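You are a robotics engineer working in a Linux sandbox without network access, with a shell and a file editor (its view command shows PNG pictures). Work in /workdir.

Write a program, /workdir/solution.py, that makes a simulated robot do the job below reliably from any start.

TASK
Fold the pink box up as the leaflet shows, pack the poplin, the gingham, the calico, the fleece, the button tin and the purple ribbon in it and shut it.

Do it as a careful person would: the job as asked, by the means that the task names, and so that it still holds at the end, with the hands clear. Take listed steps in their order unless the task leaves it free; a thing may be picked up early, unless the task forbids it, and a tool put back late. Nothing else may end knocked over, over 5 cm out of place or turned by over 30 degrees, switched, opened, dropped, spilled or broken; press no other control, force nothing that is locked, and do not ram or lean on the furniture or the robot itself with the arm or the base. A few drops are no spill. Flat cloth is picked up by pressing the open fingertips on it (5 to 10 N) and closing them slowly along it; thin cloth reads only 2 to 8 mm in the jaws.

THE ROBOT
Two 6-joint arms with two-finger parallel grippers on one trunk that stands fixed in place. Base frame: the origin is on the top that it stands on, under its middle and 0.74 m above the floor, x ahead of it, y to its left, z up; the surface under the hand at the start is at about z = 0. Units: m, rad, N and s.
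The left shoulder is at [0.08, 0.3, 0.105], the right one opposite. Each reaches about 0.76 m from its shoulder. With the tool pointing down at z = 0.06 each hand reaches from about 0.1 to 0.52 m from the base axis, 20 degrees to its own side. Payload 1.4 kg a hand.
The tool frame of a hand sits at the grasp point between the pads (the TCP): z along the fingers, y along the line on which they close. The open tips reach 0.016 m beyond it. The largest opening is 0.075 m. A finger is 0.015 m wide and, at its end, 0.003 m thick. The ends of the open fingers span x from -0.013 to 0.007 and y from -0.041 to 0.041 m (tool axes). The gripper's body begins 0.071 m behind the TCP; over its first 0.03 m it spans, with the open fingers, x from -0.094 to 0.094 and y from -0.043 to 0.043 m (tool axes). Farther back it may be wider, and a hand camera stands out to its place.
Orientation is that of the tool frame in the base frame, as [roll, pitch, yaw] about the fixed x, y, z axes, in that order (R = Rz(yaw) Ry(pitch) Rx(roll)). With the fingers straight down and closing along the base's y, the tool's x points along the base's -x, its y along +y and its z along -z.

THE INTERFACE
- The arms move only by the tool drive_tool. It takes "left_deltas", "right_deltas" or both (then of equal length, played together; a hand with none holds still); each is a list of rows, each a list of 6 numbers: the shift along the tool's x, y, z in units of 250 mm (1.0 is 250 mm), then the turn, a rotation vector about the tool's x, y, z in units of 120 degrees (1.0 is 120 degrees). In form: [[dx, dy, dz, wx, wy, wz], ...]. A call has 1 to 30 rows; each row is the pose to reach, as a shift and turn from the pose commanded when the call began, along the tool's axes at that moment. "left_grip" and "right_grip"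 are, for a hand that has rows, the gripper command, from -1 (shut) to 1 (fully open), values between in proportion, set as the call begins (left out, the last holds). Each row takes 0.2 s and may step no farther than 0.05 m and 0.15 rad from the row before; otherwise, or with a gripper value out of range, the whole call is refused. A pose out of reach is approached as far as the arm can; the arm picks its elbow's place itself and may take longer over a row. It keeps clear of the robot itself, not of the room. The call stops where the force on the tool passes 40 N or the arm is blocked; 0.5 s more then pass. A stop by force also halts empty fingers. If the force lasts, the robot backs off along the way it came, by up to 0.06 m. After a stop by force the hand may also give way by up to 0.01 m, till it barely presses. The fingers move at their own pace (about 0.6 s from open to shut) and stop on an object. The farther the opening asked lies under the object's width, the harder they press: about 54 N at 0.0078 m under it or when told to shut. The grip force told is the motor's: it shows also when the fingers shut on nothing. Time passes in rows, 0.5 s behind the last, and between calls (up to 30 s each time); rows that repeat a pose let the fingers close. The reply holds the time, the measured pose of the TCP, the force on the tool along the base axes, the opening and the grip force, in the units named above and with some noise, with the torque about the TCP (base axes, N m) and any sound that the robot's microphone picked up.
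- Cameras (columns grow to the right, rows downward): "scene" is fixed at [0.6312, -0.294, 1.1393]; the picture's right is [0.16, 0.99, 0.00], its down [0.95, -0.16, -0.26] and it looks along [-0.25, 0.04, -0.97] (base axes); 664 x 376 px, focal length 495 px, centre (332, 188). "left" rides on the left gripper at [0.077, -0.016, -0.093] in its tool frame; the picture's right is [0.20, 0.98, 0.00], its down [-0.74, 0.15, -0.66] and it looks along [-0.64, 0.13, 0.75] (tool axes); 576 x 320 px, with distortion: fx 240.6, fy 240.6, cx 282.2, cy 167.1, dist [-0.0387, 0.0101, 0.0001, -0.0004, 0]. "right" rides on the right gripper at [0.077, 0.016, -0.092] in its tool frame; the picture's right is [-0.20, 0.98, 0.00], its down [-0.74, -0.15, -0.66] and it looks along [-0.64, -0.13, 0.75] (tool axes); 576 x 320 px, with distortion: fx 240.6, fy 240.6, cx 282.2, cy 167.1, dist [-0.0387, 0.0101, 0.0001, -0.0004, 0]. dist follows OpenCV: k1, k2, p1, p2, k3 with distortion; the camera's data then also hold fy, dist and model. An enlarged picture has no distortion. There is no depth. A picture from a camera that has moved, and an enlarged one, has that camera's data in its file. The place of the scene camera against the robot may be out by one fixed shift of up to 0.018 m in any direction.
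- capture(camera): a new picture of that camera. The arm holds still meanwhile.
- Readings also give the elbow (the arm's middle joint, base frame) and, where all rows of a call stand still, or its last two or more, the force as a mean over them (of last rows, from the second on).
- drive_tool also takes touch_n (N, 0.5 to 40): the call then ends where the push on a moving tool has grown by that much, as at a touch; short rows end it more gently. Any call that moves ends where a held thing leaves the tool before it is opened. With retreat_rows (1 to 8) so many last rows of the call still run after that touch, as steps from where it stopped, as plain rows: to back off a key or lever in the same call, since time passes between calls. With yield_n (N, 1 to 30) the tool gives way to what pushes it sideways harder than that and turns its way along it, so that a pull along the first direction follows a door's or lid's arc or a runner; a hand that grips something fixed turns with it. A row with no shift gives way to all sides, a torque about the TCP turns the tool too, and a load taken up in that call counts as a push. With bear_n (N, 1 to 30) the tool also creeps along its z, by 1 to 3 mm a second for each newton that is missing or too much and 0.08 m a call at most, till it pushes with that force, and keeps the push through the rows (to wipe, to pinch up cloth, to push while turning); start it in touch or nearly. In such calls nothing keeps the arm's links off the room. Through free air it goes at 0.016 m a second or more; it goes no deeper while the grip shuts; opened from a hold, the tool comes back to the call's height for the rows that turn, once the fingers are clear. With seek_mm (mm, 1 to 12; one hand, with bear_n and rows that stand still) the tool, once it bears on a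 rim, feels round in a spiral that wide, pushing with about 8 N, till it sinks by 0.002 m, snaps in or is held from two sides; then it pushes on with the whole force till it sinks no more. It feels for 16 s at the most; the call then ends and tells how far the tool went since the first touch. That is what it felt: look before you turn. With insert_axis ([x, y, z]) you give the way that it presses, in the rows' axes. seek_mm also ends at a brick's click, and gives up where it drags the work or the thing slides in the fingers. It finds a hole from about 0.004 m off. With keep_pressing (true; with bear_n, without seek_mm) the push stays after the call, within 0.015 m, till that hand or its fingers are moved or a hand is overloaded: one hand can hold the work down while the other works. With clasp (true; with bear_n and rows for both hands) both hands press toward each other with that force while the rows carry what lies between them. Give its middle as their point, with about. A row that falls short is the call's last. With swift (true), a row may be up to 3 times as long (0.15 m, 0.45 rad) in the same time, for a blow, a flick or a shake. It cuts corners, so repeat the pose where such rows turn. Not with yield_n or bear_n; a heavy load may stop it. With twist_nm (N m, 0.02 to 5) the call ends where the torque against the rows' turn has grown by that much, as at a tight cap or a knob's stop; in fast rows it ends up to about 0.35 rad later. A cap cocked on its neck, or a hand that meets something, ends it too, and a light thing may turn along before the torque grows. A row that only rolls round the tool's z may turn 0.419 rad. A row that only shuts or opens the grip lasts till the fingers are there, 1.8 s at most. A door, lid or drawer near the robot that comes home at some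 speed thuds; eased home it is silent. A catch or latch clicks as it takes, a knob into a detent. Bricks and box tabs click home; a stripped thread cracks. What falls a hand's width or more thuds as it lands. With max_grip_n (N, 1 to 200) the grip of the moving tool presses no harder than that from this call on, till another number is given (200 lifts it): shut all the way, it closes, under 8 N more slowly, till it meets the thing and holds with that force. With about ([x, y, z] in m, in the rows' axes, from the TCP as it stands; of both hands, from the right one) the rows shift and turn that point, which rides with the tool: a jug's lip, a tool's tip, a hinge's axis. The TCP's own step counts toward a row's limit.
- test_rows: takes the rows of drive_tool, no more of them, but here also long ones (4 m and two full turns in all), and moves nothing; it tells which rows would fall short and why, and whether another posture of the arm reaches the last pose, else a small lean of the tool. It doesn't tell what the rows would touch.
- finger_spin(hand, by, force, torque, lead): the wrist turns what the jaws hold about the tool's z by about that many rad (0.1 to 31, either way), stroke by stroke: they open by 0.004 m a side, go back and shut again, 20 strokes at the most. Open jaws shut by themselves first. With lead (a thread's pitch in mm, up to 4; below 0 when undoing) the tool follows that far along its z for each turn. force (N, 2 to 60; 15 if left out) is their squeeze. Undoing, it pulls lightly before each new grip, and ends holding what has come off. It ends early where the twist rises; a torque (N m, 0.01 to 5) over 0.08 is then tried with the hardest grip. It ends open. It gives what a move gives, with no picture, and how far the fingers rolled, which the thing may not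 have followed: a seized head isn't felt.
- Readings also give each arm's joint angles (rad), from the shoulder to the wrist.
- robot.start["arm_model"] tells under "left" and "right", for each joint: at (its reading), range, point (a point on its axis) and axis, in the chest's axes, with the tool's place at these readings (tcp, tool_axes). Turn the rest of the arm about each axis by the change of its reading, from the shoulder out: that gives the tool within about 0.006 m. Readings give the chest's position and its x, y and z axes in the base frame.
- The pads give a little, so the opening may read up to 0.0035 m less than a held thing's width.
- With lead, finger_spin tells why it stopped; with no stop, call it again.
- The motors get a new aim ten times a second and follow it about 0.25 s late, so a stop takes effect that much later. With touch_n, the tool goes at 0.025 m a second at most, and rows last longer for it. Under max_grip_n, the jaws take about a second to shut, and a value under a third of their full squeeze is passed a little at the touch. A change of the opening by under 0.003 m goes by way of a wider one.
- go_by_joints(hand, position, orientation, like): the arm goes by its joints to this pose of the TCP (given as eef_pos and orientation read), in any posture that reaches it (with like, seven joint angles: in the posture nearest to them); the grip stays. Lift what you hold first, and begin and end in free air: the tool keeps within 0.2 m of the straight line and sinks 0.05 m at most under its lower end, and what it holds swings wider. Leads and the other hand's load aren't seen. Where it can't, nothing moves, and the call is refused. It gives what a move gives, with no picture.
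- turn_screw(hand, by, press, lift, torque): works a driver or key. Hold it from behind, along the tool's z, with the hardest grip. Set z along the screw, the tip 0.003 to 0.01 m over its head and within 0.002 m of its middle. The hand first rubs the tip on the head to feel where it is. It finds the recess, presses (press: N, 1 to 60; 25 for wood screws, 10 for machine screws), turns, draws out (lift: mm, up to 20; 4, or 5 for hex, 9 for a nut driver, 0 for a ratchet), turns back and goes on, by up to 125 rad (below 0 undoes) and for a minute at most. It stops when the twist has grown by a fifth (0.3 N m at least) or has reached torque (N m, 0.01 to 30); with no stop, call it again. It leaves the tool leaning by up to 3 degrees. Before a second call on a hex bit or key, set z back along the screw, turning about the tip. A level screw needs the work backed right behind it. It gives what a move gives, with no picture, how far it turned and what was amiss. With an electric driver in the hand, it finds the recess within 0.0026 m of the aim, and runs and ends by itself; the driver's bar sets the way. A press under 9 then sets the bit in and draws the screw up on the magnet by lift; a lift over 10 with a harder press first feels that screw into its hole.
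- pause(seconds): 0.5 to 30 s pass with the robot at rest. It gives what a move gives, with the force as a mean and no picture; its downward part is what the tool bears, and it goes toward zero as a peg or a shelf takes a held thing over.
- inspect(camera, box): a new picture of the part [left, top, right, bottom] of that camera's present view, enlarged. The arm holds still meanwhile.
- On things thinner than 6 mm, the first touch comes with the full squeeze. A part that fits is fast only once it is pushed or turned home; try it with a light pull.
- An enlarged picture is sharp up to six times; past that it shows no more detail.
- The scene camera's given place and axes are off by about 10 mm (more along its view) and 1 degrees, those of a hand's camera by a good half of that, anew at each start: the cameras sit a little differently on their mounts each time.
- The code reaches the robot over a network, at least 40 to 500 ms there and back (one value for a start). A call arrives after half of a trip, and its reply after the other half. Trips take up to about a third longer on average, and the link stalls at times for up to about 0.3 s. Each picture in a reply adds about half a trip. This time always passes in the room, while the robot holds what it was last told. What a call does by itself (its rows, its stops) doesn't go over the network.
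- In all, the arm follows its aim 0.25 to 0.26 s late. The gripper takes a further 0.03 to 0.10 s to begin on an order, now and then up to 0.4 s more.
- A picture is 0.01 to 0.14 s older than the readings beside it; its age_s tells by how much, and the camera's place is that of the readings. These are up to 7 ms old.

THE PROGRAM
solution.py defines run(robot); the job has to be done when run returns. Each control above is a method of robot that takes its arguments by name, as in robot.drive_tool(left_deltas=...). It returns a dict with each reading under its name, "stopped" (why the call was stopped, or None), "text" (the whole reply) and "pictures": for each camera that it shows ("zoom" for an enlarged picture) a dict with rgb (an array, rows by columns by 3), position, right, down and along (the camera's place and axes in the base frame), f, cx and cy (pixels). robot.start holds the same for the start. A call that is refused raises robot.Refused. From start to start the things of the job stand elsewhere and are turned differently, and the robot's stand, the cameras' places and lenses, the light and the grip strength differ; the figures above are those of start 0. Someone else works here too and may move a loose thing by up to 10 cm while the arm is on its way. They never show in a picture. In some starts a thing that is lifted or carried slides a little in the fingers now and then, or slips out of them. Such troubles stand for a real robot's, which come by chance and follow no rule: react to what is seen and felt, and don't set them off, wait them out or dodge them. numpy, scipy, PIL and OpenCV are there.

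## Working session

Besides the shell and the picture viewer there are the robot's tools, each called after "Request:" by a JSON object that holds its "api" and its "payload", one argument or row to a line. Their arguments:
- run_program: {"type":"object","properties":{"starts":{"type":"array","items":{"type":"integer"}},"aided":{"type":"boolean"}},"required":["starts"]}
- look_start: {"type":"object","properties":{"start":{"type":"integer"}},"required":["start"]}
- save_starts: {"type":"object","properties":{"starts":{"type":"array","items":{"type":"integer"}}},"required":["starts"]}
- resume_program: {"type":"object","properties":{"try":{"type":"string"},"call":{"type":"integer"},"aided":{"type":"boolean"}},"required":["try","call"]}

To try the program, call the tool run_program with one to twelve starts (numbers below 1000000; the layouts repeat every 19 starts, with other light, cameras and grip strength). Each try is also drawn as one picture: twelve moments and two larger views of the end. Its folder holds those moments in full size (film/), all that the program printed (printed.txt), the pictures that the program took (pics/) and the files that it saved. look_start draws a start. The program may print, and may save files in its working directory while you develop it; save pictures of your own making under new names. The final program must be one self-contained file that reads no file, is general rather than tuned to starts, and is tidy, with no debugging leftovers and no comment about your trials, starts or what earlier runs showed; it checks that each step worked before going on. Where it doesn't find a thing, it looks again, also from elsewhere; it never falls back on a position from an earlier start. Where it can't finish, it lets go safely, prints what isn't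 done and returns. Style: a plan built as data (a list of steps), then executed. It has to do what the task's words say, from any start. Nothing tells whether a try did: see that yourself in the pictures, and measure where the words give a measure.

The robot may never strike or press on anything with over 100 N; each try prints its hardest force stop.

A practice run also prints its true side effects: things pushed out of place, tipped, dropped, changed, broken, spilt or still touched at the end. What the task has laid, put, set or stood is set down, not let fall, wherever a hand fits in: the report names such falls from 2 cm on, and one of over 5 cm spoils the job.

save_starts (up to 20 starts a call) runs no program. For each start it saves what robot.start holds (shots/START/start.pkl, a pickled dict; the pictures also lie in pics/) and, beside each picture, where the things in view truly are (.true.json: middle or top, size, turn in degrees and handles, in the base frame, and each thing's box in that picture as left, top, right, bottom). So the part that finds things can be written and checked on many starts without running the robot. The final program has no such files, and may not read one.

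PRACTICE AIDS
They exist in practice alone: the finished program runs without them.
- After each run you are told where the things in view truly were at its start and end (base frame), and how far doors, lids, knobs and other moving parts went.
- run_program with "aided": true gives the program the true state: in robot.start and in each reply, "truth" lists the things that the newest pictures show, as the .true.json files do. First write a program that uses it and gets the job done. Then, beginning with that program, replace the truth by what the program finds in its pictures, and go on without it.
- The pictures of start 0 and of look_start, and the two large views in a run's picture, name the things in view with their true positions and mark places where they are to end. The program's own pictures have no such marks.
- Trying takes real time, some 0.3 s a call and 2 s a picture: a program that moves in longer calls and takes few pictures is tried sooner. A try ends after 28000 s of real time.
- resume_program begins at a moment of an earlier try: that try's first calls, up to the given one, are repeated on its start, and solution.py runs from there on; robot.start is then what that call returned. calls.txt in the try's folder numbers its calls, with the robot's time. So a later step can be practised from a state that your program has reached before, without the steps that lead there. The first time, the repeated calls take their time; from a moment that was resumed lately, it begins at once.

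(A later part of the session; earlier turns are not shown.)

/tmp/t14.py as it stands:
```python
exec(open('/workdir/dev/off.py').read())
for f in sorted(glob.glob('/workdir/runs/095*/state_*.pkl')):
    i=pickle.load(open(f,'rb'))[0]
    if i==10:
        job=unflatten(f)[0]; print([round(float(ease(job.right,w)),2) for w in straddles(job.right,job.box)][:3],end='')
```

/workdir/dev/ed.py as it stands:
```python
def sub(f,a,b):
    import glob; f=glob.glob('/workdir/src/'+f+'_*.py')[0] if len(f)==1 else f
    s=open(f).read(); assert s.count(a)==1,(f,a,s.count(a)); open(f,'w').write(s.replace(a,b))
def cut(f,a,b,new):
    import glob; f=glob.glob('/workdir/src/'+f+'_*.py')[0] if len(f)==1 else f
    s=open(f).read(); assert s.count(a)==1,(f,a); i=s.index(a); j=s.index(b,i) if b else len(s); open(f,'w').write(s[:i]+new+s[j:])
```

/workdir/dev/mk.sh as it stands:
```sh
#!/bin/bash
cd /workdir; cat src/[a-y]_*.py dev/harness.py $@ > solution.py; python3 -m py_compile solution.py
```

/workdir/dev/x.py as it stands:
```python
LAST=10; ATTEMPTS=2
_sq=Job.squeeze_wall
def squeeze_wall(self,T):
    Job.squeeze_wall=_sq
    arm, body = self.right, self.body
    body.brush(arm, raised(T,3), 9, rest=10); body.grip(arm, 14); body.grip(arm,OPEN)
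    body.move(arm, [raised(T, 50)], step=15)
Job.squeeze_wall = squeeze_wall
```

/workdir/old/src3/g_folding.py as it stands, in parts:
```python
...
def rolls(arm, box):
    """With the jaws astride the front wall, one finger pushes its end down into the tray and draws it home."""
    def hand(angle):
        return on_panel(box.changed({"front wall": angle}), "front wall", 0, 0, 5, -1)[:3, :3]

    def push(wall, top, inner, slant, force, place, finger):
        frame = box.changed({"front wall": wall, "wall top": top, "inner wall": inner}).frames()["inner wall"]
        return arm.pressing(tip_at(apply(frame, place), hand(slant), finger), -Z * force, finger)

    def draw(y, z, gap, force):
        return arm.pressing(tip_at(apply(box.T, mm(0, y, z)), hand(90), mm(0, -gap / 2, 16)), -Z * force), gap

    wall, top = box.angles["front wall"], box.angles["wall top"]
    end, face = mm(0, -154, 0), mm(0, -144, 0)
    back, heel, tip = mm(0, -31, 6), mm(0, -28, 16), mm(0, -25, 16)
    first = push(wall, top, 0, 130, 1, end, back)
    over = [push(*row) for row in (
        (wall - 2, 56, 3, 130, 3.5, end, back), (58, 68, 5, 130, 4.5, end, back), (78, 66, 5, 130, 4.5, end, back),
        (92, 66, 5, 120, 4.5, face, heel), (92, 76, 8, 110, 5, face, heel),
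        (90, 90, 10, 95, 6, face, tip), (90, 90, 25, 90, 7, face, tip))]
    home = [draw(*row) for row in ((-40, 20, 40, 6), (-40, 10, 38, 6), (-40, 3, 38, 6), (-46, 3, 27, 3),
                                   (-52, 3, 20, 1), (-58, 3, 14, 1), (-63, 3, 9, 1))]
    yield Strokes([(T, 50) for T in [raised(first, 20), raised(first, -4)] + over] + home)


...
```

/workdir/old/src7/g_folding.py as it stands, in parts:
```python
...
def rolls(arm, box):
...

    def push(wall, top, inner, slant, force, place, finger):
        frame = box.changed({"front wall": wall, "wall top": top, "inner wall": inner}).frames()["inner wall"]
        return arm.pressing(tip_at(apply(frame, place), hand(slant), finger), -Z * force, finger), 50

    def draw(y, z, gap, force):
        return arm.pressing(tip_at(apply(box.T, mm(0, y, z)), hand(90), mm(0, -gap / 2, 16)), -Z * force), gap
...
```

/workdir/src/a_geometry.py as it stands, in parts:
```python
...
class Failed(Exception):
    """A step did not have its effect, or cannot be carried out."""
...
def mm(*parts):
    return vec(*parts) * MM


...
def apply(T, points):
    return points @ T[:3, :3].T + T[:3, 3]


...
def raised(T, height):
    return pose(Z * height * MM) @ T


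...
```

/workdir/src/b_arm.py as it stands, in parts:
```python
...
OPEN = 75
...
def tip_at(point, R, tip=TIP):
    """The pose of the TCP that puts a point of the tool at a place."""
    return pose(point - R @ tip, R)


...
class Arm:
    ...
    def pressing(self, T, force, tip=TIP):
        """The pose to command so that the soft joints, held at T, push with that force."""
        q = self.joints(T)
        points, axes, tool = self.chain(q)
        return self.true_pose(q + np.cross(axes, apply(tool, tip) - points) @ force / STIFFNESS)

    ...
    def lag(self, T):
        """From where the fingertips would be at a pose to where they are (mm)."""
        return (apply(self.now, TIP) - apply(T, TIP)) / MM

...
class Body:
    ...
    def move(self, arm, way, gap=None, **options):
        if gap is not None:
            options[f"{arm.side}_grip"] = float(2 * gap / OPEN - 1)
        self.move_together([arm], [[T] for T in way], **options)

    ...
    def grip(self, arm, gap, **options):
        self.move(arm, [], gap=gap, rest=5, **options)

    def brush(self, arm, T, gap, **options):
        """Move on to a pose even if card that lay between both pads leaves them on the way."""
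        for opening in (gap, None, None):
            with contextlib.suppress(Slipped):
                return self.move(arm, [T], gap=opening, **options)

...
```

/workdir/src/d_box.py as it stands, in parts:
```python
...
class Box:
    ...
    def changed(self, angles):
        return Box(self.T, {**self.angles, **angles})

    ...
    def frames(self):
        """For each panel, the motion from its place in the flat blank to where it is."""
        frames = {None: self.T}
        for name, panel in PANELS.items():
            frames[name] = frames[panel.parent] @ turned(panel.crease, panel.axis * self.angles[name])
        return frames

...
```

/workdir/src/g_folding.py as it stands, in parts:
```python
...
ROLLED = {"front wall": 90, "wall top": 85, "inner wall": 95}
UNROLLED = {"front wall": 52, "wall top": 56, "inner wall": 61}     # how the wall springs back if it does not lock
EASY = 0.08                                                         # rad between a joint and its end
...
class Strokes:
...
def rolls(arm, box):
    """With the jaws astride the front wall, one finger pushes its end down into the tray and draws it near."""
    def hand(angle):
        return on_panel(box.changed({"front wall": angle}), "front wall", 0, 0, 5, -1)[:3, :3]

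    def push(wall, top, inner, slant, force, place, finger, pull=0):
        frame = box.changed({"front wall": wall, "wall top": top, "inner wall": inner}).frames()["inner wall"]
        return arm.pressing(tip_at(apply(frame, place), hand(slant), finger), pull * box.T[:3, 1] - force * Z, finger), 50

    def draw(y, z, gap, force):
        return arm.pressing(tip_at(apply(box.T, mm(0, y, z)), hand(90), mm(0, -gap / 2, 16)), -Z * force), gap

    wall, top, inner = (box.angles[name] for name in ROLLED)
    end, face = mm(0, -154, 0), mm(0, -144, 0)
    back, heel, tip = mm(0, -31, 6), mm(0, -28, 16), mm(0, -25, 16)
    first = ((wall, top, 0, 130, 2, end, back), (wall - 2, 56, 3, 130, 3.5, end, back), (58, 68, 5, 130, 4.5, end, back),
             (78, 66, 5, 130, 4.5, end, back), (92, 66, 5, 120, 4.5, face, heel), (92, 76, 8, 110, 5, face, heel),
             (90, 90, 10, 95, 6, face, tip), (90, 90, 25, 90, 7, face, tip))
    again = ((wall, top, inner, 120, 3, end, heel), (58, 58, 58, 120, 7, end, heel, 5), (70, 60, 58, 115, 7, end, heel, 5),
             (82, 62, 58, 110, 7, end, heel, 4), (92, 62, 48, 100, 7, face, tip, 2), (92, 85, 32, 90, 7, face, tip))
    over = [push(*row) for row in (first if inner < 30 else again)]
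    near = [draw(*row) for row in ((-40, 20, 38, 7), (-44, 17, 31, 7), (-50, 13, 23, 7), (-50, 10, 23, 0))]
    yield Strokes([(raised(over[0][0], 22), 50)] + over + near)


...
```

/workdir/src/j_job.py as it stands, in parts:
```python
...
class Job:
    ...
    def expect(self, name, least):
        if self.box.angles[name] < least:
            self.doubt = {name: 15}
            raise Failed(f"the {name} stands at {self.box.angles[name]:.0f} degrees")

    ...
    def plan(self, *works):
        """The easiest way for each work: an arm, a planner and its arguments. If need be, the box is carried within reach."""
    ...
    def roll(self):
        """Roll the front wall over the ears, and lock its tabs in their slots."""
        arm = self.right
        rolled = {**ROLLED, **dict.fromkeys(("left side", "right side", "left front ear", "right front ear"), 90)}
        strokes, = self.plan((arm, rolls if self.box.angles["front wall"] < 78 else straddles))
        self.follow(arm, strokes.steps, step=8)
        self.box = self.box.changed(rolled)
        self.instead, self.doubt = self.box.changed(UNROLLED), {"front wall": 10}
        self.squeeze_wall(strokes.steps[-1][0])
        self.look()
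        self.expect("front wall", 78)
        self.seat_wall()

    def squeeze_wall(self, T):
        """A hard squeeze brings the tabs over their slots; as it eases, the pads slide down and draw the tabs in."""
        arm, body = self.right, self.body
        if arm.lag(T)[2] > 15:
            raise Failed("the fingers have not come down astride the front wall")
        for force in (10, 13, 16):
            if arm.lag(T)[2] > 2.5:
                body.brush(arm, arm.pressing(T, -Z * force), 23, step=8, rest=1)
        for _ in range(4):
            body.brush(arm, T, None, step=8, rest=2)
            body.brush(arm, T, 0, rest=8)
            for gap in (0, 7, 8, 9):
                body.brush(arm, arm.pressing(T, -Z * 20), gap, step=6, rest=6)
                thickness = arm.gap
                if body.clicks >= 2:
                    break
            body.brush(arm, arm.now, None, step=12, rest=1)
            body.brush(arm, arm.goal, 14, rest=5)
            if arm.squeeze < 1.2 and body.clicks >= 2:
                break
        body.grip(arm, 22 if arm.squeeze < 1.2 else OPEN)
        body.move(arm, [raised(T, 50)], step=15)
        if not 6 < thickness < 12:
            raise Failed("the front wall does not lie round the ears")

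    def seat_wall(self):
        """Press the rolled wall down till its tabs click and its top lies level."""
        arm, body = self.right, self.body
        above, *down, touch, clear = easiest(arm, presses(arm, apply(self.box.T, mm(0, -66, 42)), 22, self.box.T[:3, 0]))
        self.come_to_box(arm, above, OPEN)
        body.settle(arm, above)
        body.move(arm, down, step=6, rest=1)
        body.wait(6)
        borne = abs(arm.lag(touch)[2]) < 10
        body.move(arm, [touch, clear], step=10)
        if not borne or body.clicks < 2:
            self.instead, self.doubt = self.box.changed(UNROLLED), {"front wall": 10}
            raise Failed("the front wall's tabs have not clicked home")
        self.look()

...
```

```bash
cd /workdir && cat dev/harness.py dev/st.sh dev/seg.sh dev/ed.py dev/t14.py; ls runs | tail -20
```

```text
import builtins, pickle, glob, os, traceback, sys
np.set_printoptions(precision=2,suppress=True,linewidth=220)
def log(*a):
    with open('log.txt','a') as f: builtins.print(*[round(float(x),2) if isinstance(x,(float,np.floating)) else x for x in a],file=f)
AB={'left side':'LS','right side':'RS','left front ear':'LFE','right front ear':'RFE','front wall':'FW','wall top':'WT','inner wall':'IW','left back ear':'LBE','right back ear':'RBE','back wall':'BW','lid':'LID','left wing':'LW','right wing':'RW','flap':'FL'}
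TN={'left wing':'left lid wing','right wing':'right lid wing','flap':'lid flap'}
class Spy:
    n=0; truth={}; fresh=set(); job=None; k=0
    def __init__(s,robot): s.r=robot; s.start=robot.start; s.Refused=robot.Refused
    def __getattr__(s,k):
        def f(**kw):
            r=getattr(s.r,k)(**kw); Spy.n+=1
            if k=='drive_tool': Spy.fresh=set()
            if r.get('truth'): Spy.truth={**Spy.truth,**{t['name']:t for t in r['truth']}}; Spy.fresh|={t['name'] for t in r['truth']}
            if r.get('stopped'): log('STOP',Spy.n,r['stopped'][:150])
            for l in r['text'].split('\n'):
                if 'out of reach' in l or 'sound' in l or 'click' in l or 'thud' in l: log('NOTE',Spy.n,l[:200])
            return r
        return f
def tang(n):
    k='pink box '+TN.get(n,n); return Spy.truth[k]['now'] if k in Spy.fresh else None
def tr():
    t=Spy.truth.get('pink box'); s='T[%.0f %.0f %s %s]'%(t['centre'][0]*1e3,t['centre'][1]*1e3,t['yaw'],t['tilt']) if t and 'pink box' in Spy.fresh else ''
    return s+''.join(' %s%.0f'%(a,tang(n)) for n,a in AB.items() if tang(n) is not None and abs(tang(n))>1.5)
def est(b,names=AB):
    return 'E[%.0f %.0f %.1f]'%(*b.T[:2,3]*1e3,yaw_of(b.T))+''.join(' %s%.0f'%(AB[n],b.angles[n]) for n in names)
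v1=lambda v:'('+' '.join('%.0f'%x for x in v)+')'
def show(arm,tag='',T=None):
    B=Spy.job.box.T if Spy.job.box else np.eye(4); T=arm.goal if T is None else T
    log('   .',Spy.n,tag,arm.side[0],'tip',v1(apply(inv(B)@arm.now,TIP)*1e3),'lag',v1(B[:3,:3].T@arm.lag(T)),'F',v1(B[:3,:3].T@arm.force),'gap %.1f/%.1f'%(arm.gap,arm.squeeze),tr())
def draw(box,pic,tag=''):
    im=np.ascontiguousarray(np.clip(pic.rgb,0,255).astype(np.uint8)[...,::-1]); fr=box.frames()
    for n,p in PANELS.items():
        c=in_front(pic.camera,apply(fr[n],p.outline))
        if len(c)>2: cv2.polylines(im,[np.int32(16*pic.project(c)[0])],True,(255,0,0),1,cv2.LINE_AA,4)
    return im
def pack_pic(p): return dict(rgb=np.clip(p.rgb+.5,0,255).astype(np.uint8),f=p.f,cx=p.centre[0]+.5,cy=p.centre[1]+.5,position=p.camera[:3,3],right=p.camera[:3,0],down=p.camera[:3,1],along=p.camera[:3,2])
def caller(k=2): return sys._getframe(k).f_code.co_name
_fitted=Box.fitted
def _fit(self,pictures,doubt,moved):
    b,share=_fitted(self,pictures,doubt,moved); c=caller(); log(' fit' if c!='check_box' else '  chk',Spy.n,'%.2f'%share,'d%.0f/%.1f'%(apart(b.T,self.T)[0]*1e3,apart(b.T,self.T)[1]),est(b,doubt),'|',tr())
    for i,p in enumerate(pictures): cv2.imwrite('fit_%04d_%d.jpg'%(Spy.n,i),draw(b,p))
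    pickle.dump(dict(T=self.T,angles=self.angles,doubt=doubt,moved=moved,by=c,pics=[pack_pic(p) for p in pictures],truth={n:tang(n) for n in AB},things={k:Spy.truth[k] for k in Spy.fresh},out=(b.T,b.angles)),open('fit_%04d.pkl'%Spy.n,'wb'))
    return b,share
Box.fitted=_fit
_mt=Body.move_together
def _move(self,arms,way,*a,**k):
    c=caller(); c=caller(3) if c=='move' else c
    try: _mt(self,arms,way,*a,**k)
    finally:
        if c!='travel':
            if c in globals().get('WATCH',()): self.robot.capture(camera='scene'); self.robot.capture(camera=arms[0].side)
            for arm in arms: show(arm,c)
Body.move_together=_move
_fa=fit_arm
def fit_arm(arm,pictures,T):
    f=_fa(arm,pictures,T); log(' cal',arm.side,(len(f.fun)-22)//6,np.round(f.x,1),'rms %.2f'%np.sqrt(np.mean(f.fun**2))); return f
_up=Table.update
def _update(self,pictures,box):
    pickle.dump(dict(pics=[pack_pic(p) for p in pictures],T=box.T,angles=box.angles,things=Spy.truth),open('table_%04d.pkl'%Spy.n,'wb'))
    _up(self,pictures,box); log(' edge %.3f'%self.edge); cv2.imwrite('map_%04d.png'%Spy.n,np.dstack([self.bare*255,(self.clearance>0)*255,(self.clearance>.02)*128]).astype(np.uint8).transpose(1,0,2))
Table.update=_update
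_si=Thing.seen_in
def _seen(self,picture,middle,reach):
    T,l=_si(self,picture,middle,reach); t=Spy.truth.get(self.name)
    log('  see' if np.max(reach)<.03 else '   .see',Spy.n,self.name,'%.2f'%l,v1(T[:3,3]*1e3),'%.0f'%yaw_of(T),'d',v1((T[:3,3]-middle)[:2]*1e3),'| T',t and (v1(vec(*t['centre'])*1e3),t['yaw'],t['tilt']))
    pickle.dump((self.name,pack_pic(picture),middle,reach,T,l,t),open('see_%04d_%s.pkl'%(Spy.n,self.name[:3]),'wb')); return T,l
Thing.seen_in=_seen
_fi=Failed.__init__
def _failed(self,*a): _fi(self,*a); log('FAILED',Spy.n,caller(),*a)
Failed.__init__=_failed
_ez=easiest
def easiest(arm,ways,*a):
    n=[0]
    def count():
        for w in ways: n[0]+=1; yield w
    w=_ez(arm,count(),*a); log('  way',getattr(ways,'__name__',''),arm.side,n[0],'%.2f'%ease(arm,w)); return w
def why(arm,Ts): log('# why',[(round(float(arm.slack(T)),2),int(np.argmin(np.minimum(arm.joints(T)-JOINT_LOW,JOINT_HIGH-arm.joints(T))))+1) for T in Ts])
def checkpoint(job,i,name):
    robot=job.body.robot; r=robot.pause(seconds=0.5); job.body.robot=None
    pickle.dump((i,Spy.n,Spy.truth,flatten(job)),open('state_%s_%s.pkl'%(r['clock'],r['right_eef_pos'][0]),'wb')); job.body.robot=robot
    log('==',i,name,'call',Spy.n,'t',r['clock'])
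def flatten(job):
    d={k:v for k,v in job.__dict__.items() if k not in('body','left','right','box','table','before','instead','things')}; d['things']=[(t.T,t.slot) for t in job.things]
    return d,job.left.__dict__,job.right.__dict__,job.box.__dict__,{k:v for k,v in job.body.__dict__.items() if k not in('left','right','arms','robot')},{k:v for k,v in job.table.__dict__.items() if k!='cells'}
def restore(robot):
    fs=sorted(glob.glob('/workdir/runs/*/state_*.pkl'),key=lambda f:(abs(float(f.split('state_')[1].split('_')[0])-robot.start['clock'])+100*abs(float(f[:-4].split('_')[-1])-robot.start['right_eef_pos'][0]),-os.path.getmtime(f)))
    log('resumed',fs[0][14:],robot.start['clock']); return unflatten(fs[0],robot)
def unflatten(f,robot=None):
    i,Spy.n,Spy.truth,(d,l,r,b,bd,tb)=pickle.load(open(f,'rb'))
    def mk(c,d): o=c.__new__(c); o.__dict__.update(d); return o
    job=mk(Job,d); job.left,job.right,job.box,job.body=mk(Arm,l),mk(Arm,r),mk(Box,b),mk(Body,bd); job.table=Table(job.right.foot); job.table.__dict__.update(tb)
    job.instead=job.box; job.doubt={}; job.things=things_to_pack()
    for t,(T,sl) in zip(job.things,d.get('things',())): t.T,t.slot,t.found=T,sl,T is not None
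    job.body.robot=robot; job.body.left,job.body.right=job.body.arms=job.left,job.right
    return job,i+1
def run(robot):
    robot=Spy(robot)
    job,first=restore(robot) if robot.start.get('clock',0)>1 else (Job(robot),0)
    Spy.job=job
    try:
        for i,step in enumerate(PLAN[:globals().get('LAST',99)+1]):
            if i>=(globals().get('FIRST') or first if first else 0):
                carry_out(job,*step[1:])
                checkpoint(job,i,step[0])
    except Exception: log('Trace',' < '.join('%s:%s'%(f.name,f.lineno) for f in traceback.extract_tb(sys.exc_info()[2])[:0:-1]),traceback.format_exc().splitlines()[-1])
_co=Arm.correct
def _corr(self,T,share):
    if caller()!='settle': log('   . aim',self.side[0],v1(Spy.job.box.T[:3,:3].T@self.lag(T)))
    _co(self,T,share)
Arm.correct=_corr
#!/bin/bash
# st.sh run: failures and last checkpoint of each start
cd /workdir; for d in $(ls -d runs/$1*); do echo "$d: $(grep '^==' $d/log.txt | tail -1)"; awk '/^==/{s=$2+1} /^(FAILED|Trace|STOP)|thud/{print "  ["s+0"] "$0}' $d/log.txt | cut -c1-170 | uniq | tail -${2:-12}; done
#!/bin/bash
# seg.sh run start step [strip]
awk -v a="== $(($3-1)) " -v b="== $3 " 'BEGIN{p=('$3'==0)} index($0,a)==1{p=1} p{print} index($0,b)==1{p=0}' /workdir/runs/$1_start$2/log.txt | grep -v '  way\|^STOP.*left the tool\|FAILED.*slipped' | sed "s/ \(${4:-XX}\)-\?[0-9]*//g" | cut -c1-170
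def sub(f,a,b):
    import glob; f=glob.glob('/workdir/src/'+f+'_*.py')[0] if len(f)==1 else f
    s=open(f).read(); assert s.count(a)==1,(f,a,s.count(a)); open(f,'w').write(s.replace(a,b))
def cut(f,a,b,new):
    import glob; f=glob.glob('/workdir/src/'+f+'_*.py')[0] if len(f)==1 else f
    s=open(f).read(); assert s.count(a)==1,(f,a); i=s.index(a); j=s.index(b,i) if b else len(s); open(f,'w').write(s[:i]+new+s[j:])
import re,glob,sys
for r in sys.argv[2:]:
  for d in sorted(glob.glob(f'runs/{r}*')):
    s=open(d+'/log.txt').read()
    if '== 9 ' not in s: continue
    s=s[s.index('== 9 '):]; s=s[:s.index(' fit ')] if ' fit ' in s else s
    o=[]
    for l in s.split('\n'):
        if 'click' in l: o.append('CLICK%d'%l.count('click'))
        m=re.search(r'\. (\d+) (\w+) r tip \((\S+) (\S+) (\S+)\) lag \((\S+) (\S+) (\S+)\).*gap ([\d.]+)/([\d.]+).*FW(\d+) WT(\d+) IW(\d+)',l)
        if m: g=m.groups(); o.append('z%s+%s g%.0f/%.0f:%s,%s'%(g[4],g[7],float(g[8]),float(g[9]),g[11],g[12]))
    a,b=map(int,sys.argv[1].split(':'))
    print(d[5:8],d[14:],' | '.join(o[a:b]))
095_start49
095_start51
095_start52
095_start54
095_start92
096_start41
096_start42
096_start43
096_start45
096_start47
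096_start48
096_start49
096_start53
096_start55
096_start56
096_start57
096_start92
097_start41
098_start41
099_start41
```

```bash
cd /workdir && dev/seg.sh 099 41 0 'LS\|RS\|LBE\|RBE' | tail -75; echo; dev/seg.sh 098 41 0 'LS\|RS\|LBE\|RBE' | tail -42
```

```text
resumed 096_start41/state_724.5_0.3051.pkl 724.5
  chk 330 0.87 d6/0.2 E[354 -403 -172.2] | T[353 -391 -173.0 0] LFE89 RFE90 FW51 WT40
   . 331 brush r tip (-1 -125 86) lag (1 0 2) F (-0 0 0) gap 50.0/0.1 T[353 -391 -173.0 0] LFE89 RFE90 FW51 WT40
   . 332 brush r tip (-0 -113 85) lag (2 -6 7) F (1 -2 1) gap 49.8/0.1 T[353 -392 -173.0 0] LFE89 RFE90 FW52 WT50 IW3
   . 333 brush r tip (-0 -98 81) lag (2 -8 11) F (1 -1 2) gap 49.8/0.0 T[353 -392 -173.0 0] LFE89 RFE90 FW54 WT63 IW6
   . 334 brush r tip (-0 -77 76) lag (2 -9 11) F (1 -1 4) gap 49.8/0.0 T[353 -392 -173.0 0] LFE89 RFE90 FW70 WT68 IW7
   . 335 brush r tip (-1 -64 65) lag (-0 -5 8) F (-0 -0 4) gap 49.8/0.1 T[353 -392 -173.0 0] LFE89 RFE89 FW87 WT69 IW7
   . 336 brush r tip (-1 -63 54) lag (-3 -0 7) F (-1 1 5) gap 50.0/0.1 T[353 -392 -173.0 0] LFE90 RFE92 FW90 WT77 IW8
   . 337 brush r tip (-1 -64 39) lag (-6 3 8) F (-2 -0 4) gap 50.0/0.1 T[353 -392 -173.0 0] LFE90 RFE92 FW91 WT91 IW9
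   . 338 brush r tip (-1 -66 31) lag (-8 5 11) F (-1 -0 6) gap 50.0/0.1 T[353 -392 -173.0 0] LFE90 RFE92 FW91 WT98 IW12
   . 339 brush r tip (0 -58 23) lag (-6 4 13) F (0 0 6) gap 38.0/0.1 T[353 -389 -173.0 0] LFE90 RFE91 FW91 WT98 IW22
   . 340 brush r tip (0 -59 20) lag (-6 3 14) F (-1 1 8) gap 31.5/3.2 T[352 -388 -173.0 0] LFE90 RFE90 FW91 WT98 IW30
   . 341 brush r tip (-0 -62 20) lag (0 0 0) F (-1 2 4) gap 25.3/5.3 T[352 -389 -173.0 0] LFE90 RFE90 FW90 WT97 IW44
   . 342 brush r tip (0 -65 13) lag (-6 -0 10) F (-1 -0 8) gap 21.7/4.1 T[352 -388 -173.0 0] LFE90 RFE90 FW90 WT98 IW56
   . 343 brush r tip (1 -63 12) lag (1 -2 2) F (2 -2 1) gap 22.8/5.0 T[352 -388 -173.0 0] LFE90 RFE90 FW90 WT98 IW56
   . 344 brush r tip (-1 -59 16) lag (-1 3 3) F (-1 -1 3) gap 14.8/32.7 T[354 -397 -174.0 1] LFE89 RFE89 FW88 WT78 IW89
   . 345 grip r tip (-0 -59 14) lag (-0 3 1) F (0 -0 2) gap 15.4/7.6 T[353 -397 -174.0 0] LFE89 RFE89 FW88 WT78 IW89
   . 346 grip r tip (0 -61 11) lag (0 0 -2) F (-0 -0 0) gap 75.0/0.1 T[353 -396 -174.0 0] LFE88 RFE89 FW52 WT57 IW49
   . 347 squeeze_wall r tip (1 -62 56) lag (1 -0 -4) F (-0 -0 -1) gap 75.0/0.0 T[353 -396 -174.0 0] LFE88 RFE89 FW52 WT57 IW49
 fit 351 0.68 d3/1.1 E[355 -394 -173.4] FW66 | T[353 -396 -174.0 0] LFE88 RFE89 FW52 WT57 IW49
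 fit 355 0.56 d8/1.0 E[355 -388 -173.3] FW74 | T[353 -396 -174.0 0] LFE88 FW52 WT57 IW49
 fit 355 0.56 d8/1.0 E[355 -388 -173.3] FW74 | T[353 -396 -174.0 0] LFE88 FW52 WT57 IW49
 fit 355 0.73 d5/0.7 E[356 -401 -173.0] FW52 | T[353 -396 -174.0 0] LFE88 FW52 WT57 IW49
 fit 355 0.56 d8/1.0 E[355 -388 -173.3] FW74 | T[353 -396 -174.0 0] LFE88 FW52 WT57 IW49
 fit 355 0.73 d5/0.7 E[356 -401 -173.0] FW52 | T[353 -396 -174.0 0] LFE88 FW52 WT57 IW49
 fit 360 0.60 d3/0.7 E[354 -394 -173.0] FW70 | T[353 -396 -174.0 0] RFE89 IW49
 fit 360 0.60 d3/0.7 E[354 -394 -173.0] FW70 | T[353 -396 -174.0 0] RFE89 IW49
 fit 360 0.74 d6/0.6 E[355 -403 -173.0] FW50 | T[353 -396 -174.0 0] RFE89 IW49
 fit 360 0.60 d3/0.7 E[354 -394 -173.0] FW70 | T[353 -396 -174.0 0] RFE89 IW49
 fit 360 0.74 d6/0.6 E[355 -403 -173.0] FW50 | T[353 -396 -174.0 0] RFE89 IW49
FAILED 360 expect the front wall stands at 50 degrees
 fit 365 0.73 d2/0.1 E[357 -401 -173.1] FW52 | T[353 -396 -174.0 0] LFE88 RFE89 FW52 WT57 IW49
  chk 369 0.73 d3/0.2 E[354 -403 -173.2] | T[353 -396 -174.0 0] LFE88 FW52 WT57 IW49
   . 370 brush r tip (-0 -80 54) lag (-0 -0 -1) F (-1 -0 0) gap 50.0/0.0 T[353 -396 -174.0 0] LFE88 FW52 WT57 IW49
   . 371 brush r tip (-6 -50 38) lag (0 -2 -2) F (-0 -1 -0) gap 50.0/0.2 T[353 -396 -174.0 0] LFE88 FW52 WT57 IW49
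   . 372 brush r tip (-6 -45 34) lag (-1 -4 -0) F (-1 -0 0) gap 50.2/0.9 T[353 -396 -174.0 0] LFE88 FW53 WT66 IW53
   . 373 brush r tip (-6 -46 33) lag (-3 -4 6) F (-0 1 6) gap 50.2/0.4 T[353 -396 -174.0 0] LFE86 FW51 WT66 IW55
   . 374 brush r tip (-5 -58 34) lag (-8 -1 6) F (-1 1 3) gap 50.0/0.1 T[353 -396 -174.0 0] LFE86 FW36 WT67 IW58
   . 375 brush r tip (5 -71 18) lag (-2 -1 -1) F (-1 -0 1) gap 50.0/0.1 T[354 -411 -173.0 0] LFE84 FW41 WT57 IW49
   . 376 brush r tip (6 -64 9) lag (-0 -2 -1) F (-1 -0 0) gap 38.0/0.0 T[355 -414 -173.0 0] LFE84 FW41 WT57 IW49
   . 377 brush r tip (6 -64 6) lag (-0 -2 -0) F (-1 0 1) gap 31.0/0.1 T[355 -417 -173.0 0] LFE84 FW41 WT56 IW49
   . 378 brush r tip (5 -65 6) lag (-1 -1 4) F (-0 1 5) gap 27.2/30.2 T[356 -420 -173.0 0] LFE84 FW38 WT50 IW52
   . 379 brush r tip (0 -64 10) lag (0 -3 -0) F (0 0 2) gap 23.9/8.0 T[361 -422 -173.0 0] LFE84 FW39 WT48 IW44
   . 380 brush r tip (0 -64 10) lag (0 -3 -0) F (0 -0 2) gap 23.9/8.3 T[361 -422 -173.0 0] LFE84 FW39 WT48 IW44
   . 381 brush r tip (-2 -56 24) lag (-2 6 14) F (1 -0 9) gap 6.7/28.2 T[363 -424 -173.0 0] LFE86 FW66 WT28 IW3
   . 382 brush r tip (0 -57 18) lag (-19 13 37) F (0 -0 27) gap 6.5/28.8 T[363 -424 -173.0 0] LFE86 FW66 WT28 IW3
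   . 383 brush r tip (-1 -59 15) lag (-20 11 33) F (-0 -1 24) gap 11.8/38.1 T[362 -426 -173.0 1] LFE86 FW54 WT45 IW7
   . 384 brush r tip (-0 -59 15) lag (-20 11 33) F (-0 -1 24) gap 11.8/29.8 T[362 -426 -173.0 1] LFE86 FW54 WT45 IW7
   . 385 brush r tip (-0 -59 15) lag (-20 11 33) F (-0 -1 24) gap 11.8/25.0 T[362 -426 -173.0 1] LFE86 FW54 WT45 IW7
   . 386 brush r tip (-1 -56 19) lag (-1 2 4) F (0 -0 5) gap 10.4/11.6 T[362 -426 -173.0 0] LFE86 FW58 WT37 IW7
   . 387 brush r tip (-1 -58 18) lag (-0 0 3) F (-0 -0 1) gap 14.4/0.0 T[363 -427 -173.0 0] LFE86 FW48 WT43 IW17
   . 388 brush r tip (-1 -61 15) lag (-1 1 5) F (0 -0 4) gap 14.8/4.9 T[363 -423 -173.0 0] LFE86 FW52 WT44 IW15
   . 389 brush r tip (-3 -52 21) lag (-3 9 11) F (1 1 8) gap 2.7/22.2 T[363 -417 -174.0 0] LFE89 FW85 WT7 IW-2
   . 390 brush r tip (-2 -53 17) lag (-22 17 36) F (1 1 25) gap 2.7/23.0 T[363 -417 -174.0 0] LFE89 FW85 WT7
STOP 391 stopped in row 1 (right hand): the force on the tool passed its limit at 40 N (the readings are from after the stop); the commanded pose is now the me
FAILED 391 move_together a move was cut short (stopped in row 1 (right hand): the force on the tool passed its limit at 40 N (the readings are from after the stop); the c
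   . 391 brush r tip (-1 -52 13) lag (0 0 0) F (0 -1 26) gap 8.0/2.7 T[362 -421 -174.0 1] LFE89 FW74 WT15 IW8
Trace move_together:310 < _move:1948 < move:281 < brush:330 < squeeze_wall:1602 < roll:1585 < carry_out:1879 <run_path>.Failed: a move was cut short (stopped in row 1 (ri

   . 380 brush r tip (2 -70 35) lag (-8 -5 39) F (1 -3 28) gap 23.2/0.0 T[354 -394 -174.0 0] LFE107 FW58 WT63 IW61
   . 381 brush r tip (3 -71 34) lag (-10 -4 43) F (1 -1 30) gap 23.2/0.1 T[354 -394 -174.0 0] LFE107 FW58 WT63 IW61
   . 382 brush r tip (3 -71 33) lag (-13 -3 46) F (1 -1 32) gap 23.2/0.0 T[354 -394 -174.0 0] LFE106 FW58 WT63 IW61
   . 383 brush r tip (-0 -70 39) lag (-0 -9 29) F (2 -2 20) gap 23.2/0.1 T[354 -394 -174.0 0] LFE106 FW58 WT63 IW61
   . 384 brush r tip (-2 -65 39) lag (-2 -4 29) F (2 -1 19) gap 0.0/37.1 T[355 -392 -174.0 0] LFE104 FW57 WT65 IW58
   . 385 brush r tip (0 -67 32) lag (-19 3 51) F (1 -0 36) gap 0.0/37.0 T[355 -392 -174.0 0] LFE104 FW57 WT65 IW59
   . 386 brush r tip (-0 -67 32) lag (-20 3 51) F (1 -0 35) gap 8.0/10.0 T[355 -392 -174.0 0] LFE104 FW57 WT65 IW59
   . 387 brush r tip (-0 -67 32) lag (-20 3 51) F (1 -1 35) gap 9.7/10.6 T[355 -392 -174.0 0] LFE104 FW57 WT65 IW59
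   . 388 brush r tip (-0 -67 32) lag (-20 3 51) F (1 -0 35) gap 9.5/9.3 T[355 -392 -174.0 0] LFE104 FW57 WT65 IW59
   . 389 brush r tip (-3 -67 40) lag (-3 -0 8) F (1 -1 5) gap 7.8/1.5 T[355 -392 -174.0 0] LFE103 FW57 WT65 IW59
   . 390 brush r tip (-4 -67 40) lag (-3 -0 8) F (0 -1 5) gap 13.7/0.0 T[355 -392 -174.0 0] LFE100 FW57 WT65 IW58
   . 391 brush r tip (-4 -65 38) lag (-4 -4 28) F (2 -1 19) gap 13.7/0.1 T[355 -392 -174.0 0] LFE100 FW57 WT65 IW58
   . 392 brush r tip (-5 -64 39) lag (-5 -2 29) F (1 -1 19) gap 0.0/38.6 T[356 -393 -174.0 0] LFE99 FW57 WT65 IW59
   . 393 brush r tip (-2 -65 32) lag (-22 5 51) F (1 -0 35) gap 0.0/38.8 T[356 -393 -174.0 0] LFE99 FW57 WT65 IW59
   . 394 brush r tip (-3 -64 32) lag (-22 6 51) F (1 -0 34) gap 6.8/4.2 T[356 -393 -174.0 0] LFE99 FW57 WT64 IW59
   . 395 brush r tip (-3 -64 33) lag (-23 6 51) F (1 -0 34) gap 8.4/4.0 T[356 -393 -174.0 0] LFE98 FW57 WT63 IW61
   . 396 brush r tip (-3 -64 33) lag (-23 6 51) F (1 -0 34) gap 8.4/3.7 T[356 -393 -174.0 0] LFE98 FW57 WT63 IW61
   . 397 brush r tip (-6 -64 40) lag (-3 0 8) F (2 -1 4) gap 7.8/0.4 T[356 -393 -174.0 0] LFE98 FW57 WT63 IW61
   . 398 brush r tip (-6 -64 40) lag (-3 0 8) F (1 -0 4) gap 13.7/0.0 T[356 -393 -174.0 0] LFE96 FW56 WT63 IW60
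   . 399 brush r tip (-6 -63 39) lag (-6 -2 29) F (1 -0 20) gap 13.7/0.2 T[356 -393 -174.0 0] LFE96 FW56 WT63 IW60
   . 400 brush r tip (-7 -62 39) lag (-7 -0 29) F (1 -1 19) gap 0.0/38.2 T[356 -393 -174.0 0] LFE95 FW56 WT63 IW61
   . 401 brush r tip (-4 -63 32) lag (-24 7 51) F (2 -0 35) gap 0.0/38.7 T[356 -393 -174.0 0] LFE96 FW56 WT62 IW62
   . 402 brush r tip (-5 -63 32) lag (-24 7 51) F (2 -0 35) gap 6.5/3.2 T[357 -391 -174.0 0] LFE97 FW57 WT59 IW66
   . 403 brush r tip (-5 -62 32) lag (-25 8 51) F (2 0 35) gap 8.9/1.6 T[357 -391 -174.0 0] LFE96 FW57 WT58 IW66
   . 404 brush r tip (-5 -62 32) lag (-25 8 51) F (2 0 34) gap 8.9/0.7 T[357 -391 -174.0 0] LFE96 FW57 WT58 IW66
   . 405 brush r tip (-8 -61 40) lag (-3 1 8) F (2 -1 4) gap 8.7/0.4 T[357 -391 -174.0 0] LFE96 FW57 WT60 IW64
   . 406 brush r tip (-8 -61 40) lag (-3 1 8) F (0 0 5) gap 13.7/0.0 T[356 -390 -174.0 0] LFE94 FW56 WT61 IW63
   . 407 brush r tip (-8 -61 38) lag (-8 1 28) F (2 -0 20) gap 13.7/0.0 T[356 -390 -174.0 0] LFE94 FW56 WT61 IW63
   . 408 brush r tip (-8 -63 38) lag (-8 -1 28) F (1 -1 19) gap 0.0/38.7 T[357 -390 -174.0 0] LFE95 FW56 WT61 IW64
   . 409 brush r tip (-5 -64 32) lag (-25 6 51) F (2 -0 35) gap 0.0/38.7 T[357 -390 -174.0 0] LFE96 FW57 WT60 IW64
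   . 410 brush r tip (-6 -63 32) lag (-26 7 51) F (2 0 34) gap 7.0/5.6 T[357 -387 -174.0 0] LFE96 FW57 WT59 IW65
   . 411 brush r tip (-6 -63 32) lag (-26 7 51) F (2 0 34) gap 7.4/0.1 T[357 -387 -174.0 0] LFE96 FW57 WT59 IW65
   . 412 brush r tip (-6 -63 32) lag (-26 7 51) F (2 0 34) gap 7.4/0.0 T[357 -387 -174.0 0] LFE96 FW58 WT59 IW65
   . 413 brush r tip (-9 -62 40) lag (-3 1 8) F (0 1 5) gap 7.6/0.1 T[357 -387 -174.0 0] LFE96 FW58 WT60 IW64
   . 414 brush r tip (-9 -61 40) lag (-3 3 8) F (0 1 5) gap 13.5/0.0 T[357 -387 -174.0 0] LFE94 FW57 WT60 IW64
   . 415 grip r tip (-9 -60 41) lag (-3 3 8) F (1 1 5) gap 21.5/0.0 T[356 -384 -174.0 0] LFE92 FW57 WT60 IW64
   . 416 squeeze_wall r tip (1 -61 58) lag (1 0 -2) F (2 -0 -2) gap 21.5/0.0 T[353 -385 -174.0 0] LFE91 FW52 WT57 IW50
 fit 420 0.67 d10/0.4 E[356 -390 -173.3] FW54 | T[353 -385 -174.0 0] LFE91 FW52 WT57 IW50
 fit 424 0.70 d10/0.1 E[355 -390 -173.0] FW52 | T[353 -385 -174.0 0] LFE91 FW52 WT57 IW50
 fit 429 0.68 d10/0.1 E[355 -390 -173.0] FW52 | T[353 -385 -174.0 0] RFE90 IW50
FAILED 429 expect the front wall stands at 52 degrees
Trace expect:1457 < roll:1587 < carry_out:1877 <run_path>.Failed: the front wall stands at 52 degrees
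```

```bash
cd /workdir && cat > /tmp/e.py <<'EOF'
import sys; sys.path.insert(0,'dev')
from ed import *
sub('g','UNROLLED = {"front wall": 52, "wall top": 56, "inner wall": 61} ','UNROLLED = {"front wall": 52, "wall top": 57, "inner wall": 54} ')
cut('g','    again = ((wall, top, inner, 120','    over = [push','''    again = ((wall, top, inner, 120, 2, rim, heel), (58, 63, 60, 120, 5, rim, heel, 1), (72, 66, 62, 110, 8, rim, heel, 1),
             (88, 74, 55, 95, 8, rim, tip))
''')
sub('g','end, face = mm(0, -154, 0), mm(0, -144, 0)','end, rim, face = mm(0, -154, 0), mm(0, -149, 0), mm(0, -144, 0)')
sub('j','''            body.brush(arm, T, 0, rest=8)
            for gap in (0, 7, 8, 9):
                body.brush(arm, arm.pressing(T, -Z * 20), gap, step=6, rest=6)
''','''            body.brush(arm, T, 0, rest=8)
            drawn = arm.pressing(raised(T, max(0, arm.lag(T)[2] - 3)), -Z * 20)
            for gap in (0, 7, 8, 9):
                body.brush(arm, drawn, gap, step=6, rest=6)
''')
EOF
python3 /tmp/e.py && grep -n "inner wall" src/d_box.py && dev/mk.sh dev/x.py
```

```text
18:        "inner wall": ("wall top", (0, -117.2), (0, -1), mirrored(
```

Request:
{"api": "resume_program", "payload": {
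  "try": "096_start41",
  "call": 326,
  "aided": true
}}

```text
start 41: the program ran to its end; ended at 896 s after 70 calls; force stops 1, the hardest at 40 N; side effects: kit box is still touched; kit box front is still touched; kit box roll is still touched; picture: runs/100_start41/film.png
truly, at the start (base frame, m): pink box middle [0.267, -0.255, 0.002], turned 95.0 degrees; poplin middle [0.402, 0.007, 0.016], turned -163.0 degrees; pink box inside top [0.265, -0.255, 0.003], turned 95.0 degrees; gingham middle [0.294, -0.019, 0.016], turned -168.0 degrees; calico middle [0.383, 0.083, 0.016], turned -169.0 degrees; fleece middle [0.274, 0.056, 0.016], turned -164.0 degrees; button tin middle [0.358, 0.157, 0.017], turned -166.0 degrees; purple ribbon middle [0.261, 0.132, 0.017], turned -166.0 degrees; pink box inner wall middle [0.403, -0.243, 0.002], turned to 0.0 degrees (shut 90.0, open 0.0); pink box wall top middle [0.381, -0.245, 0.002], turned to -0.0 degrees (shut 90.0, open 0.0); pink box front wall middle [0.358, -0.247, 0.002], turned to -0.0 degrees (shut 90.0, open 0.0); pink box left front ear middle [0.369, -0.368, 0.002], turned to 0.0 degrees (shut 90.0, open 0.0); pink box left side middle [0.277, -0.376, 0.002], turned to 0.0 degrees (shut 90.0, open 0.0); pink box right front ear middle [0.349, -0.127, 0.002], turned to 0.0 degrees (shut 90.0, open 0.0); pink box right side middle [0.256, -0.134, 0.002], turned to 0.0 degrees (shut 90.0, open 0.0); pink box back wall middle [0.176, -0.263, 0.002], turned to -0.0 degrees (shut 90.0, open 0.0)
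truly, at the end (base frame, m): pink box middle [0.356, -0.409, 0.002], turned -173.0 degrees; poplin middle [0.402, 0.007, 0.016], turned -163.0 degrees; pink box inside top [0.356, -0.411, 0.003], turned -173.0 degrees; gingham middle [0.294, -0.019, 0.016], turned -168.0 degrees; calico middle [0.383, 0.083, 0.016], turned -169.0 degrees; fleece middle [0.274, 0.056, 0.016], turned -164.0 degrees; button tin middle [0.358, 0.157, 0.017], turned -166.0 degrees; purple ribbon middle [0.261, 0.132, 0.017], turned -166.0 degrees; pink box front wall middle [0.347, -0.331, 0.02], turned to 68.9 degrees (shut 90.0, open 0.0); pink box wall top middle [0.346, -0.324, 0.041], turned to 16.9 degrees (shut 90.0, open 0.0); pink box inner wall middle [0.346, -0.328, 0.063], turned to 18.5 degrees (shut 90.0, open 0.0); pink box right side middle [0.254, -0.421, 0.021], turned to 88.6 degrees (shut 90.0, open 0.0); pink box left side middle [0.457, -0.397, 0.021], turned to 88.4 degrees (shut 90.0, open 0.0); pink box back wall middle [0.366, -0.5, 0.002], turned to -0.0 degrees (shut 90.0, open 0.0); pink box right back ear middle [0.259, -0.511, 0.021], turned to -14.0 degrees (shut 90.0, open 0.0); pink box left back ear middle [0.473, -0.486, 0.021], turned to -13.6 degrees (shut 90.0, open 0.0)
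truly, parts that move: pink box inner wall turns from 90 (shut) to 0 (open) degrees: 0 at the start, 0 to 58.9 on the way, 18.5 at the end; pink box wall top turns from 90 (shut) to 0 (open) degrees: -0 at the start, -1.9 to 98.5 on the way, 16.9 at the end; pink box front wall turns from 90 (shut) to 0 (open) degrees: -0 at the start, -0 to 90.7 on the way, 68.9 at the end; pink box left front ear turns from 90 (shut) to 0 (open) degrees: 0 at the start, 0 to 90.1 on the way, 89.4 at the end; pink box left side turns from 90 (shut) to 0 (open) degrees: 0 at the start, 0 to 90.1 on the way, 88.4 at the end; pink box right front ear turns from 90 (shut) to 0 (open) degrees: 0 at the start, 0 to 92 on the way, 89.4 at the end; pink box right side turns from 90 (shut) to 0 (open) degrees: 0 at the start, 0 to 90.3 on the way, 88.6 at the end; pink box back wall turns from 90 (shut) to 0 (open) degrees: -0 at the start, -0.3 to 1.6 on the way, -0 at the end
```

```bash
cd /workdir && ls runs | tail -3 && dev/seg.sh 100 41 0 'LS\|RS\|LBE\|RBE' | grep -v ' fit' | tail -32
```

```text
098_start41
099_start41
100_start41
  chk 368 0.72 d3/0.1 E[352 -399 -172.8] | T[352 -391 -173.0 0] LFE89 RFE89 FW52 WT57 IW31
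   . 369 brush r tip (0 -86 61) lag (0 0 1) F (-1 -1 0) gap 49.8/0.1 T[352 -391 -173.0 0] LFE89 RFE89 FW50 WT57 IW32
   . 370 brush r tip (-1 -74 47) lag (-0 -1 3) F (-0 -0 1) gap 49.8/0.0 T[352 -391 -173.0 0] LFE89 RFE89 FW50 WT57 IW32
   . 371 brush r tip (1 -71 32) lag (-1 -2 2) F (-2 -0 1) gap 49.8/0.1 T[352 -391 -173.0 0] LFE89 RFE89 FW47 WT57 IW32
   . 372 brush r tip (5 -76 20) lag (-2 -6 5) F (0 -0 3) gap 49.8/0.1 T[351 -398 -173.0 0] LFE89 RFE89 FW26 WT57 IW32
   . 373 brush r tip (7 -63 11) lag (0 -1 1) F (0 0 0) gap 37.8/0.1 T[353 -413 -173.0 0] LFE89 RFE89 FW41 WT57 IW31
   . 374 brush r tip (6 -62 9) lag (-1 0 2) F (1 -0 1) gap 30.8/0.1 T[353 -416 -173.0 0] LFE89 RFE89 FW41 WT57 IW31
   . 375 brush r tip (5 -63 9) lag (-1 1 6) F (-0 -0 4) gap 23.2/1.7 T[353 -419 -173.0 0] LFE89 RFE89 FW42 WT54 IW30
   . 376 brush r tip (4 -62 9) lag (4 -1 -1) F (0 -0 1) gap 23.0/0.7 T[354 -419 -173.0 0] LFE89 RFE89 FW43 WT53 IW29
   . 377 brush r tip (4 -62 9) lag (4 -1 -1) F (-0 0 0) gap 23.0/0.4 T[354 -419 -173.0 0] LFE89 RFE89 FW43 WT53 IW29
   . 378 brush r tip (-1 -51 21) lag (-1 11 11) F (1 1 6) gap 3.6/17.4 T[356 -417 -174.0 0] LFE89 RFE89 FW82 IW9
   . 379 brush r tip (-1 -51 20) lag (-20 18 30) F (1 1 20) gap 3.4/16.4 T[356 -417 -174.0 0] LFE89 RFE89 FW82 IW9
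   . 380 brush r tip (2 -54 9) lag (-17 16 19) F (-1 1 14) gap 8.2/7.1 T[355 -417 -174.0 0] LFE89 RFE89 FW74 WT10 IW17
   . 381 brush r tip (2 -54 9) lag (-17 16 19) F (-1 1 12) gap 8.2/7.3 T[355 -416 -174.0 0] LFE89 RFE89 FW74 WT10 IW17
   . 382 brush r tip (3 -54 5) lag (-16 16 15) F (-1 2 10) gap 9.3/6.0 T[355 -416 -173.0 0] LFE89 RFE89 FW74 WT13 IW18
   . 383 brush r tip (3 -52 6) lag (-0 2 1) F (-0 0 1) gap 9.3/4.9 T[355 -416 -173.0 0] LFE89 RFE89 FW74 WT13 IW18
   . 384 brush r tip (3 -52 6) lag (0 2 1) F (-0 -0 0) gap 14.4/0.8 T[355 -419 -173.0 0] LFE89 RFE89 FW66 WT19 IW19
   . 385 brush r tip (2 -58 10) lag (2 3 -0) F (-1 0 -0) gap 13.9/0.8 T[355 -413 -174.0 1] LFE89 RFE89 FW67 WT19 IW19
   . 386 brush r tip (1 -58 10) lag (1 3 0) F (0 0 0) gap 4.7/5.4 T[355 -407 -174.0 0] LFE89 RFE89 FW83 WT4 IW11
   . 387 brush r tip (3 -58 2) lag (-17 11 20) F (-0 0 13) gap 4.9/6.9 T[355 -407 -174.0 0] LFE89 RFE89 FW83 WT3 IW14
   . 388 brush r tip (5 -58 1) lag (-15 11 19) F (-1 1 13) gap 8.2/5.4 T[354 -409 -173.0 0] LFE89 RFE89 FW79 WT9 IW18
   . 389 brush r tip (5 -59 1) lag (-15 11 19) F (-1 1 13) gap 8.2/5.6 T[354 -409 -173.0 0] LFE89 RFE89 FW79 WT9 IW18
   . 390 brush r tip (5 -59 0) lag (-14 11 19) F (-1 1 13) gap 8.4/7.0 T[354 -408 -173.0 0] LFE89 RFE89 FW78 WT11 IW16
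   . 391 brush r tip (5 -58 2) lag (-0 1 2) F (-1 1 0) gap 8.2/4.2 T[354 -408 -173.0 0] LFE89 RFE89 FW79 WT11 IW16
   . 392 brush r tip (5 -58 2) lag (-0 1 2) F (-1 0 1) gap 14.4/0.6 T[354 -410 -173.0 0] LFE89 RFE89 FW69 WT18 IW19
   . 393 brush r tip (4 -59 8) lag (4 2 -2) F (1 0 -1) gap 14.4/1.2 T[355 -410 -174.0 2] LFE89 RFE89 FW67 WT18 IW19
   . 394 brush r tip (3 -59 9) lag (3 2 -1) F (0 0 -0) gap 2.1/50.0 T[356 -404 -173.0 2] LFE89 RFE89 FW87 WT-2 IW9 BW2
   . 395 brush r tip (3 -60 3) lag (-16 9 21) F (1 1 14) gap 2.1/49.8 T[356 -403 -173.0 0] LFE89 RFE89 FW89 WT-2 IW9
STOP 396 stopped in row 1 (right hand): the force on the tool passed its limit at 40 N (the readings are from after the stop); the commanded pose is now the me
FAILED 396 move_together a move was cut short (stopped in row 1 (right hand): the force on the tool passed its limit at 40 N (the readings are from after the stop); the c
   . 396 brush r tip (4 -60 2) lag (0 0 0) F (-0 1 15) gap 15.0/0.8 T[356 -409 -173.0 0] LFE89 RFE89 FW69 WT17 IW18
Trace move_together:310 < _move:1949 < move:281 < brush:330 < squeeze_wall:1603 < roll:1585 < carry_out:1880 <run_path>.Failed: a move was cut short (stopped in row 1 (ri
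```

```bash
cd /workdir && cat > /tmp/e.py <<'EOF'
import sys; sys.path.insert(0,'dev')
from ed import *
cut('g','    def push(wall, top, inner','    def draw(','''    def push(wall, top, inner, slant, force, place, finger):
        frame = box.changed({"front wall": wall, "wall top": top, "inner wall": inner}).frames()["inner wall"]
        return arm.pressing(tip_at(apply(frame, place), hand(slant), finger), -force * Z, finger), 50

''')
cut('g','    wall, top, inner = (box.angles','    near = [draw','''    wall, top = box.angles["front wall"], box.angles["wall top"]
    end, face = mm(0, -154, 0), mm(0, -144, 0)
    back, heel, tip = mm(0, -31, 6), mm(0, -28, 16), mm(0, -25, 16)
    over = [push(*row) for row in (
        (wall, top, 0, 130, 2, end, back), (wall - 2, 56, 3, 130, 3.5, end, back), (58, 68, 5, 130, 4.5, end, back),
        (78, 66, 5, 130, 4.5, end, back), (92, 66, 5, 120, 4.5, face, heel), (92, 76, 8, 110, 5, face, heel),
        (90, 90, 10, 95, 6, face, tip), (90, 90, 25, 90, 7, face, tip))]
''')
sub('g','UNROLLED = {"front wall": 52, "wall top": 57, "inner wall": 54} ','UNROLLED = {"front wall": 52, "wall top": 57, "inner wall": 50} ')
cut('j','    def squeeze_wall','    def seat_wall','''    def squeeze_wall(self, T):
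        """A hard squeeze brings the tabs over their slots; as it eases, the pads slide down and draw the tabs in."""
        arm, body = self.right, self.body
        if arm.lag(T)[2] > 15:
            raise Failed("the fingers have not come down astride the front wall")
        for force in (10, 13, 16):
            if arm.lag(T)[2] > 2.5:
                body.brush(arm, arm.pressing(T, -Z * force), 23, step=8, rest=1)
        for _ in range(4):
            body.brush(arm, T, None, step=8, rest=2)
            body.brush(arm, T, 0, rest=8)
            if arm.gap < 6:
                raise Failed("the front wall does not lie round the ears")
            drawn = arm.pressing(raised(T, max(0, arm.lag(T)[2] - 3)), -Z * 20)
            with contextlib.suppress(Failed):
                for gap in (0, 7, 8, 9):
                    body.brush(arm, drawn, gap, step=6, rest=6)
                    if body.clicks >= 2:
                        break
            body.brush(arm, arm.now, None, step=12, rest=1)
            body.brush(arm, arm.goal, 14, rest=5)
            if arm.squeeze < 1.2 and body.clicks >= 2:
                break
        body.grip(arm, 22 if arm.squeeze < 1.2 else OPEN)
        body.move(arm, [raised(T, 50)], step=15)

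''')
sub('j','''        strokes, = self.plan((arm, rolls if self.box.angles["front wall"] < 78 else straddles))
''','''        curled = self.box.angles["inner wall"] > 30
        self.expect("front wall", 78 if curled else 0)
        strokes, = self.plan((arm, straddles if curled else rolls))
''')
EOF
python3 /tmp/e.py && : > dev/x.py && dev/mk.sh dev/x.py && mkdir -p old/src8 && cp src/* old/src8/ 2>/dev/null
```

```text
(no output)
```

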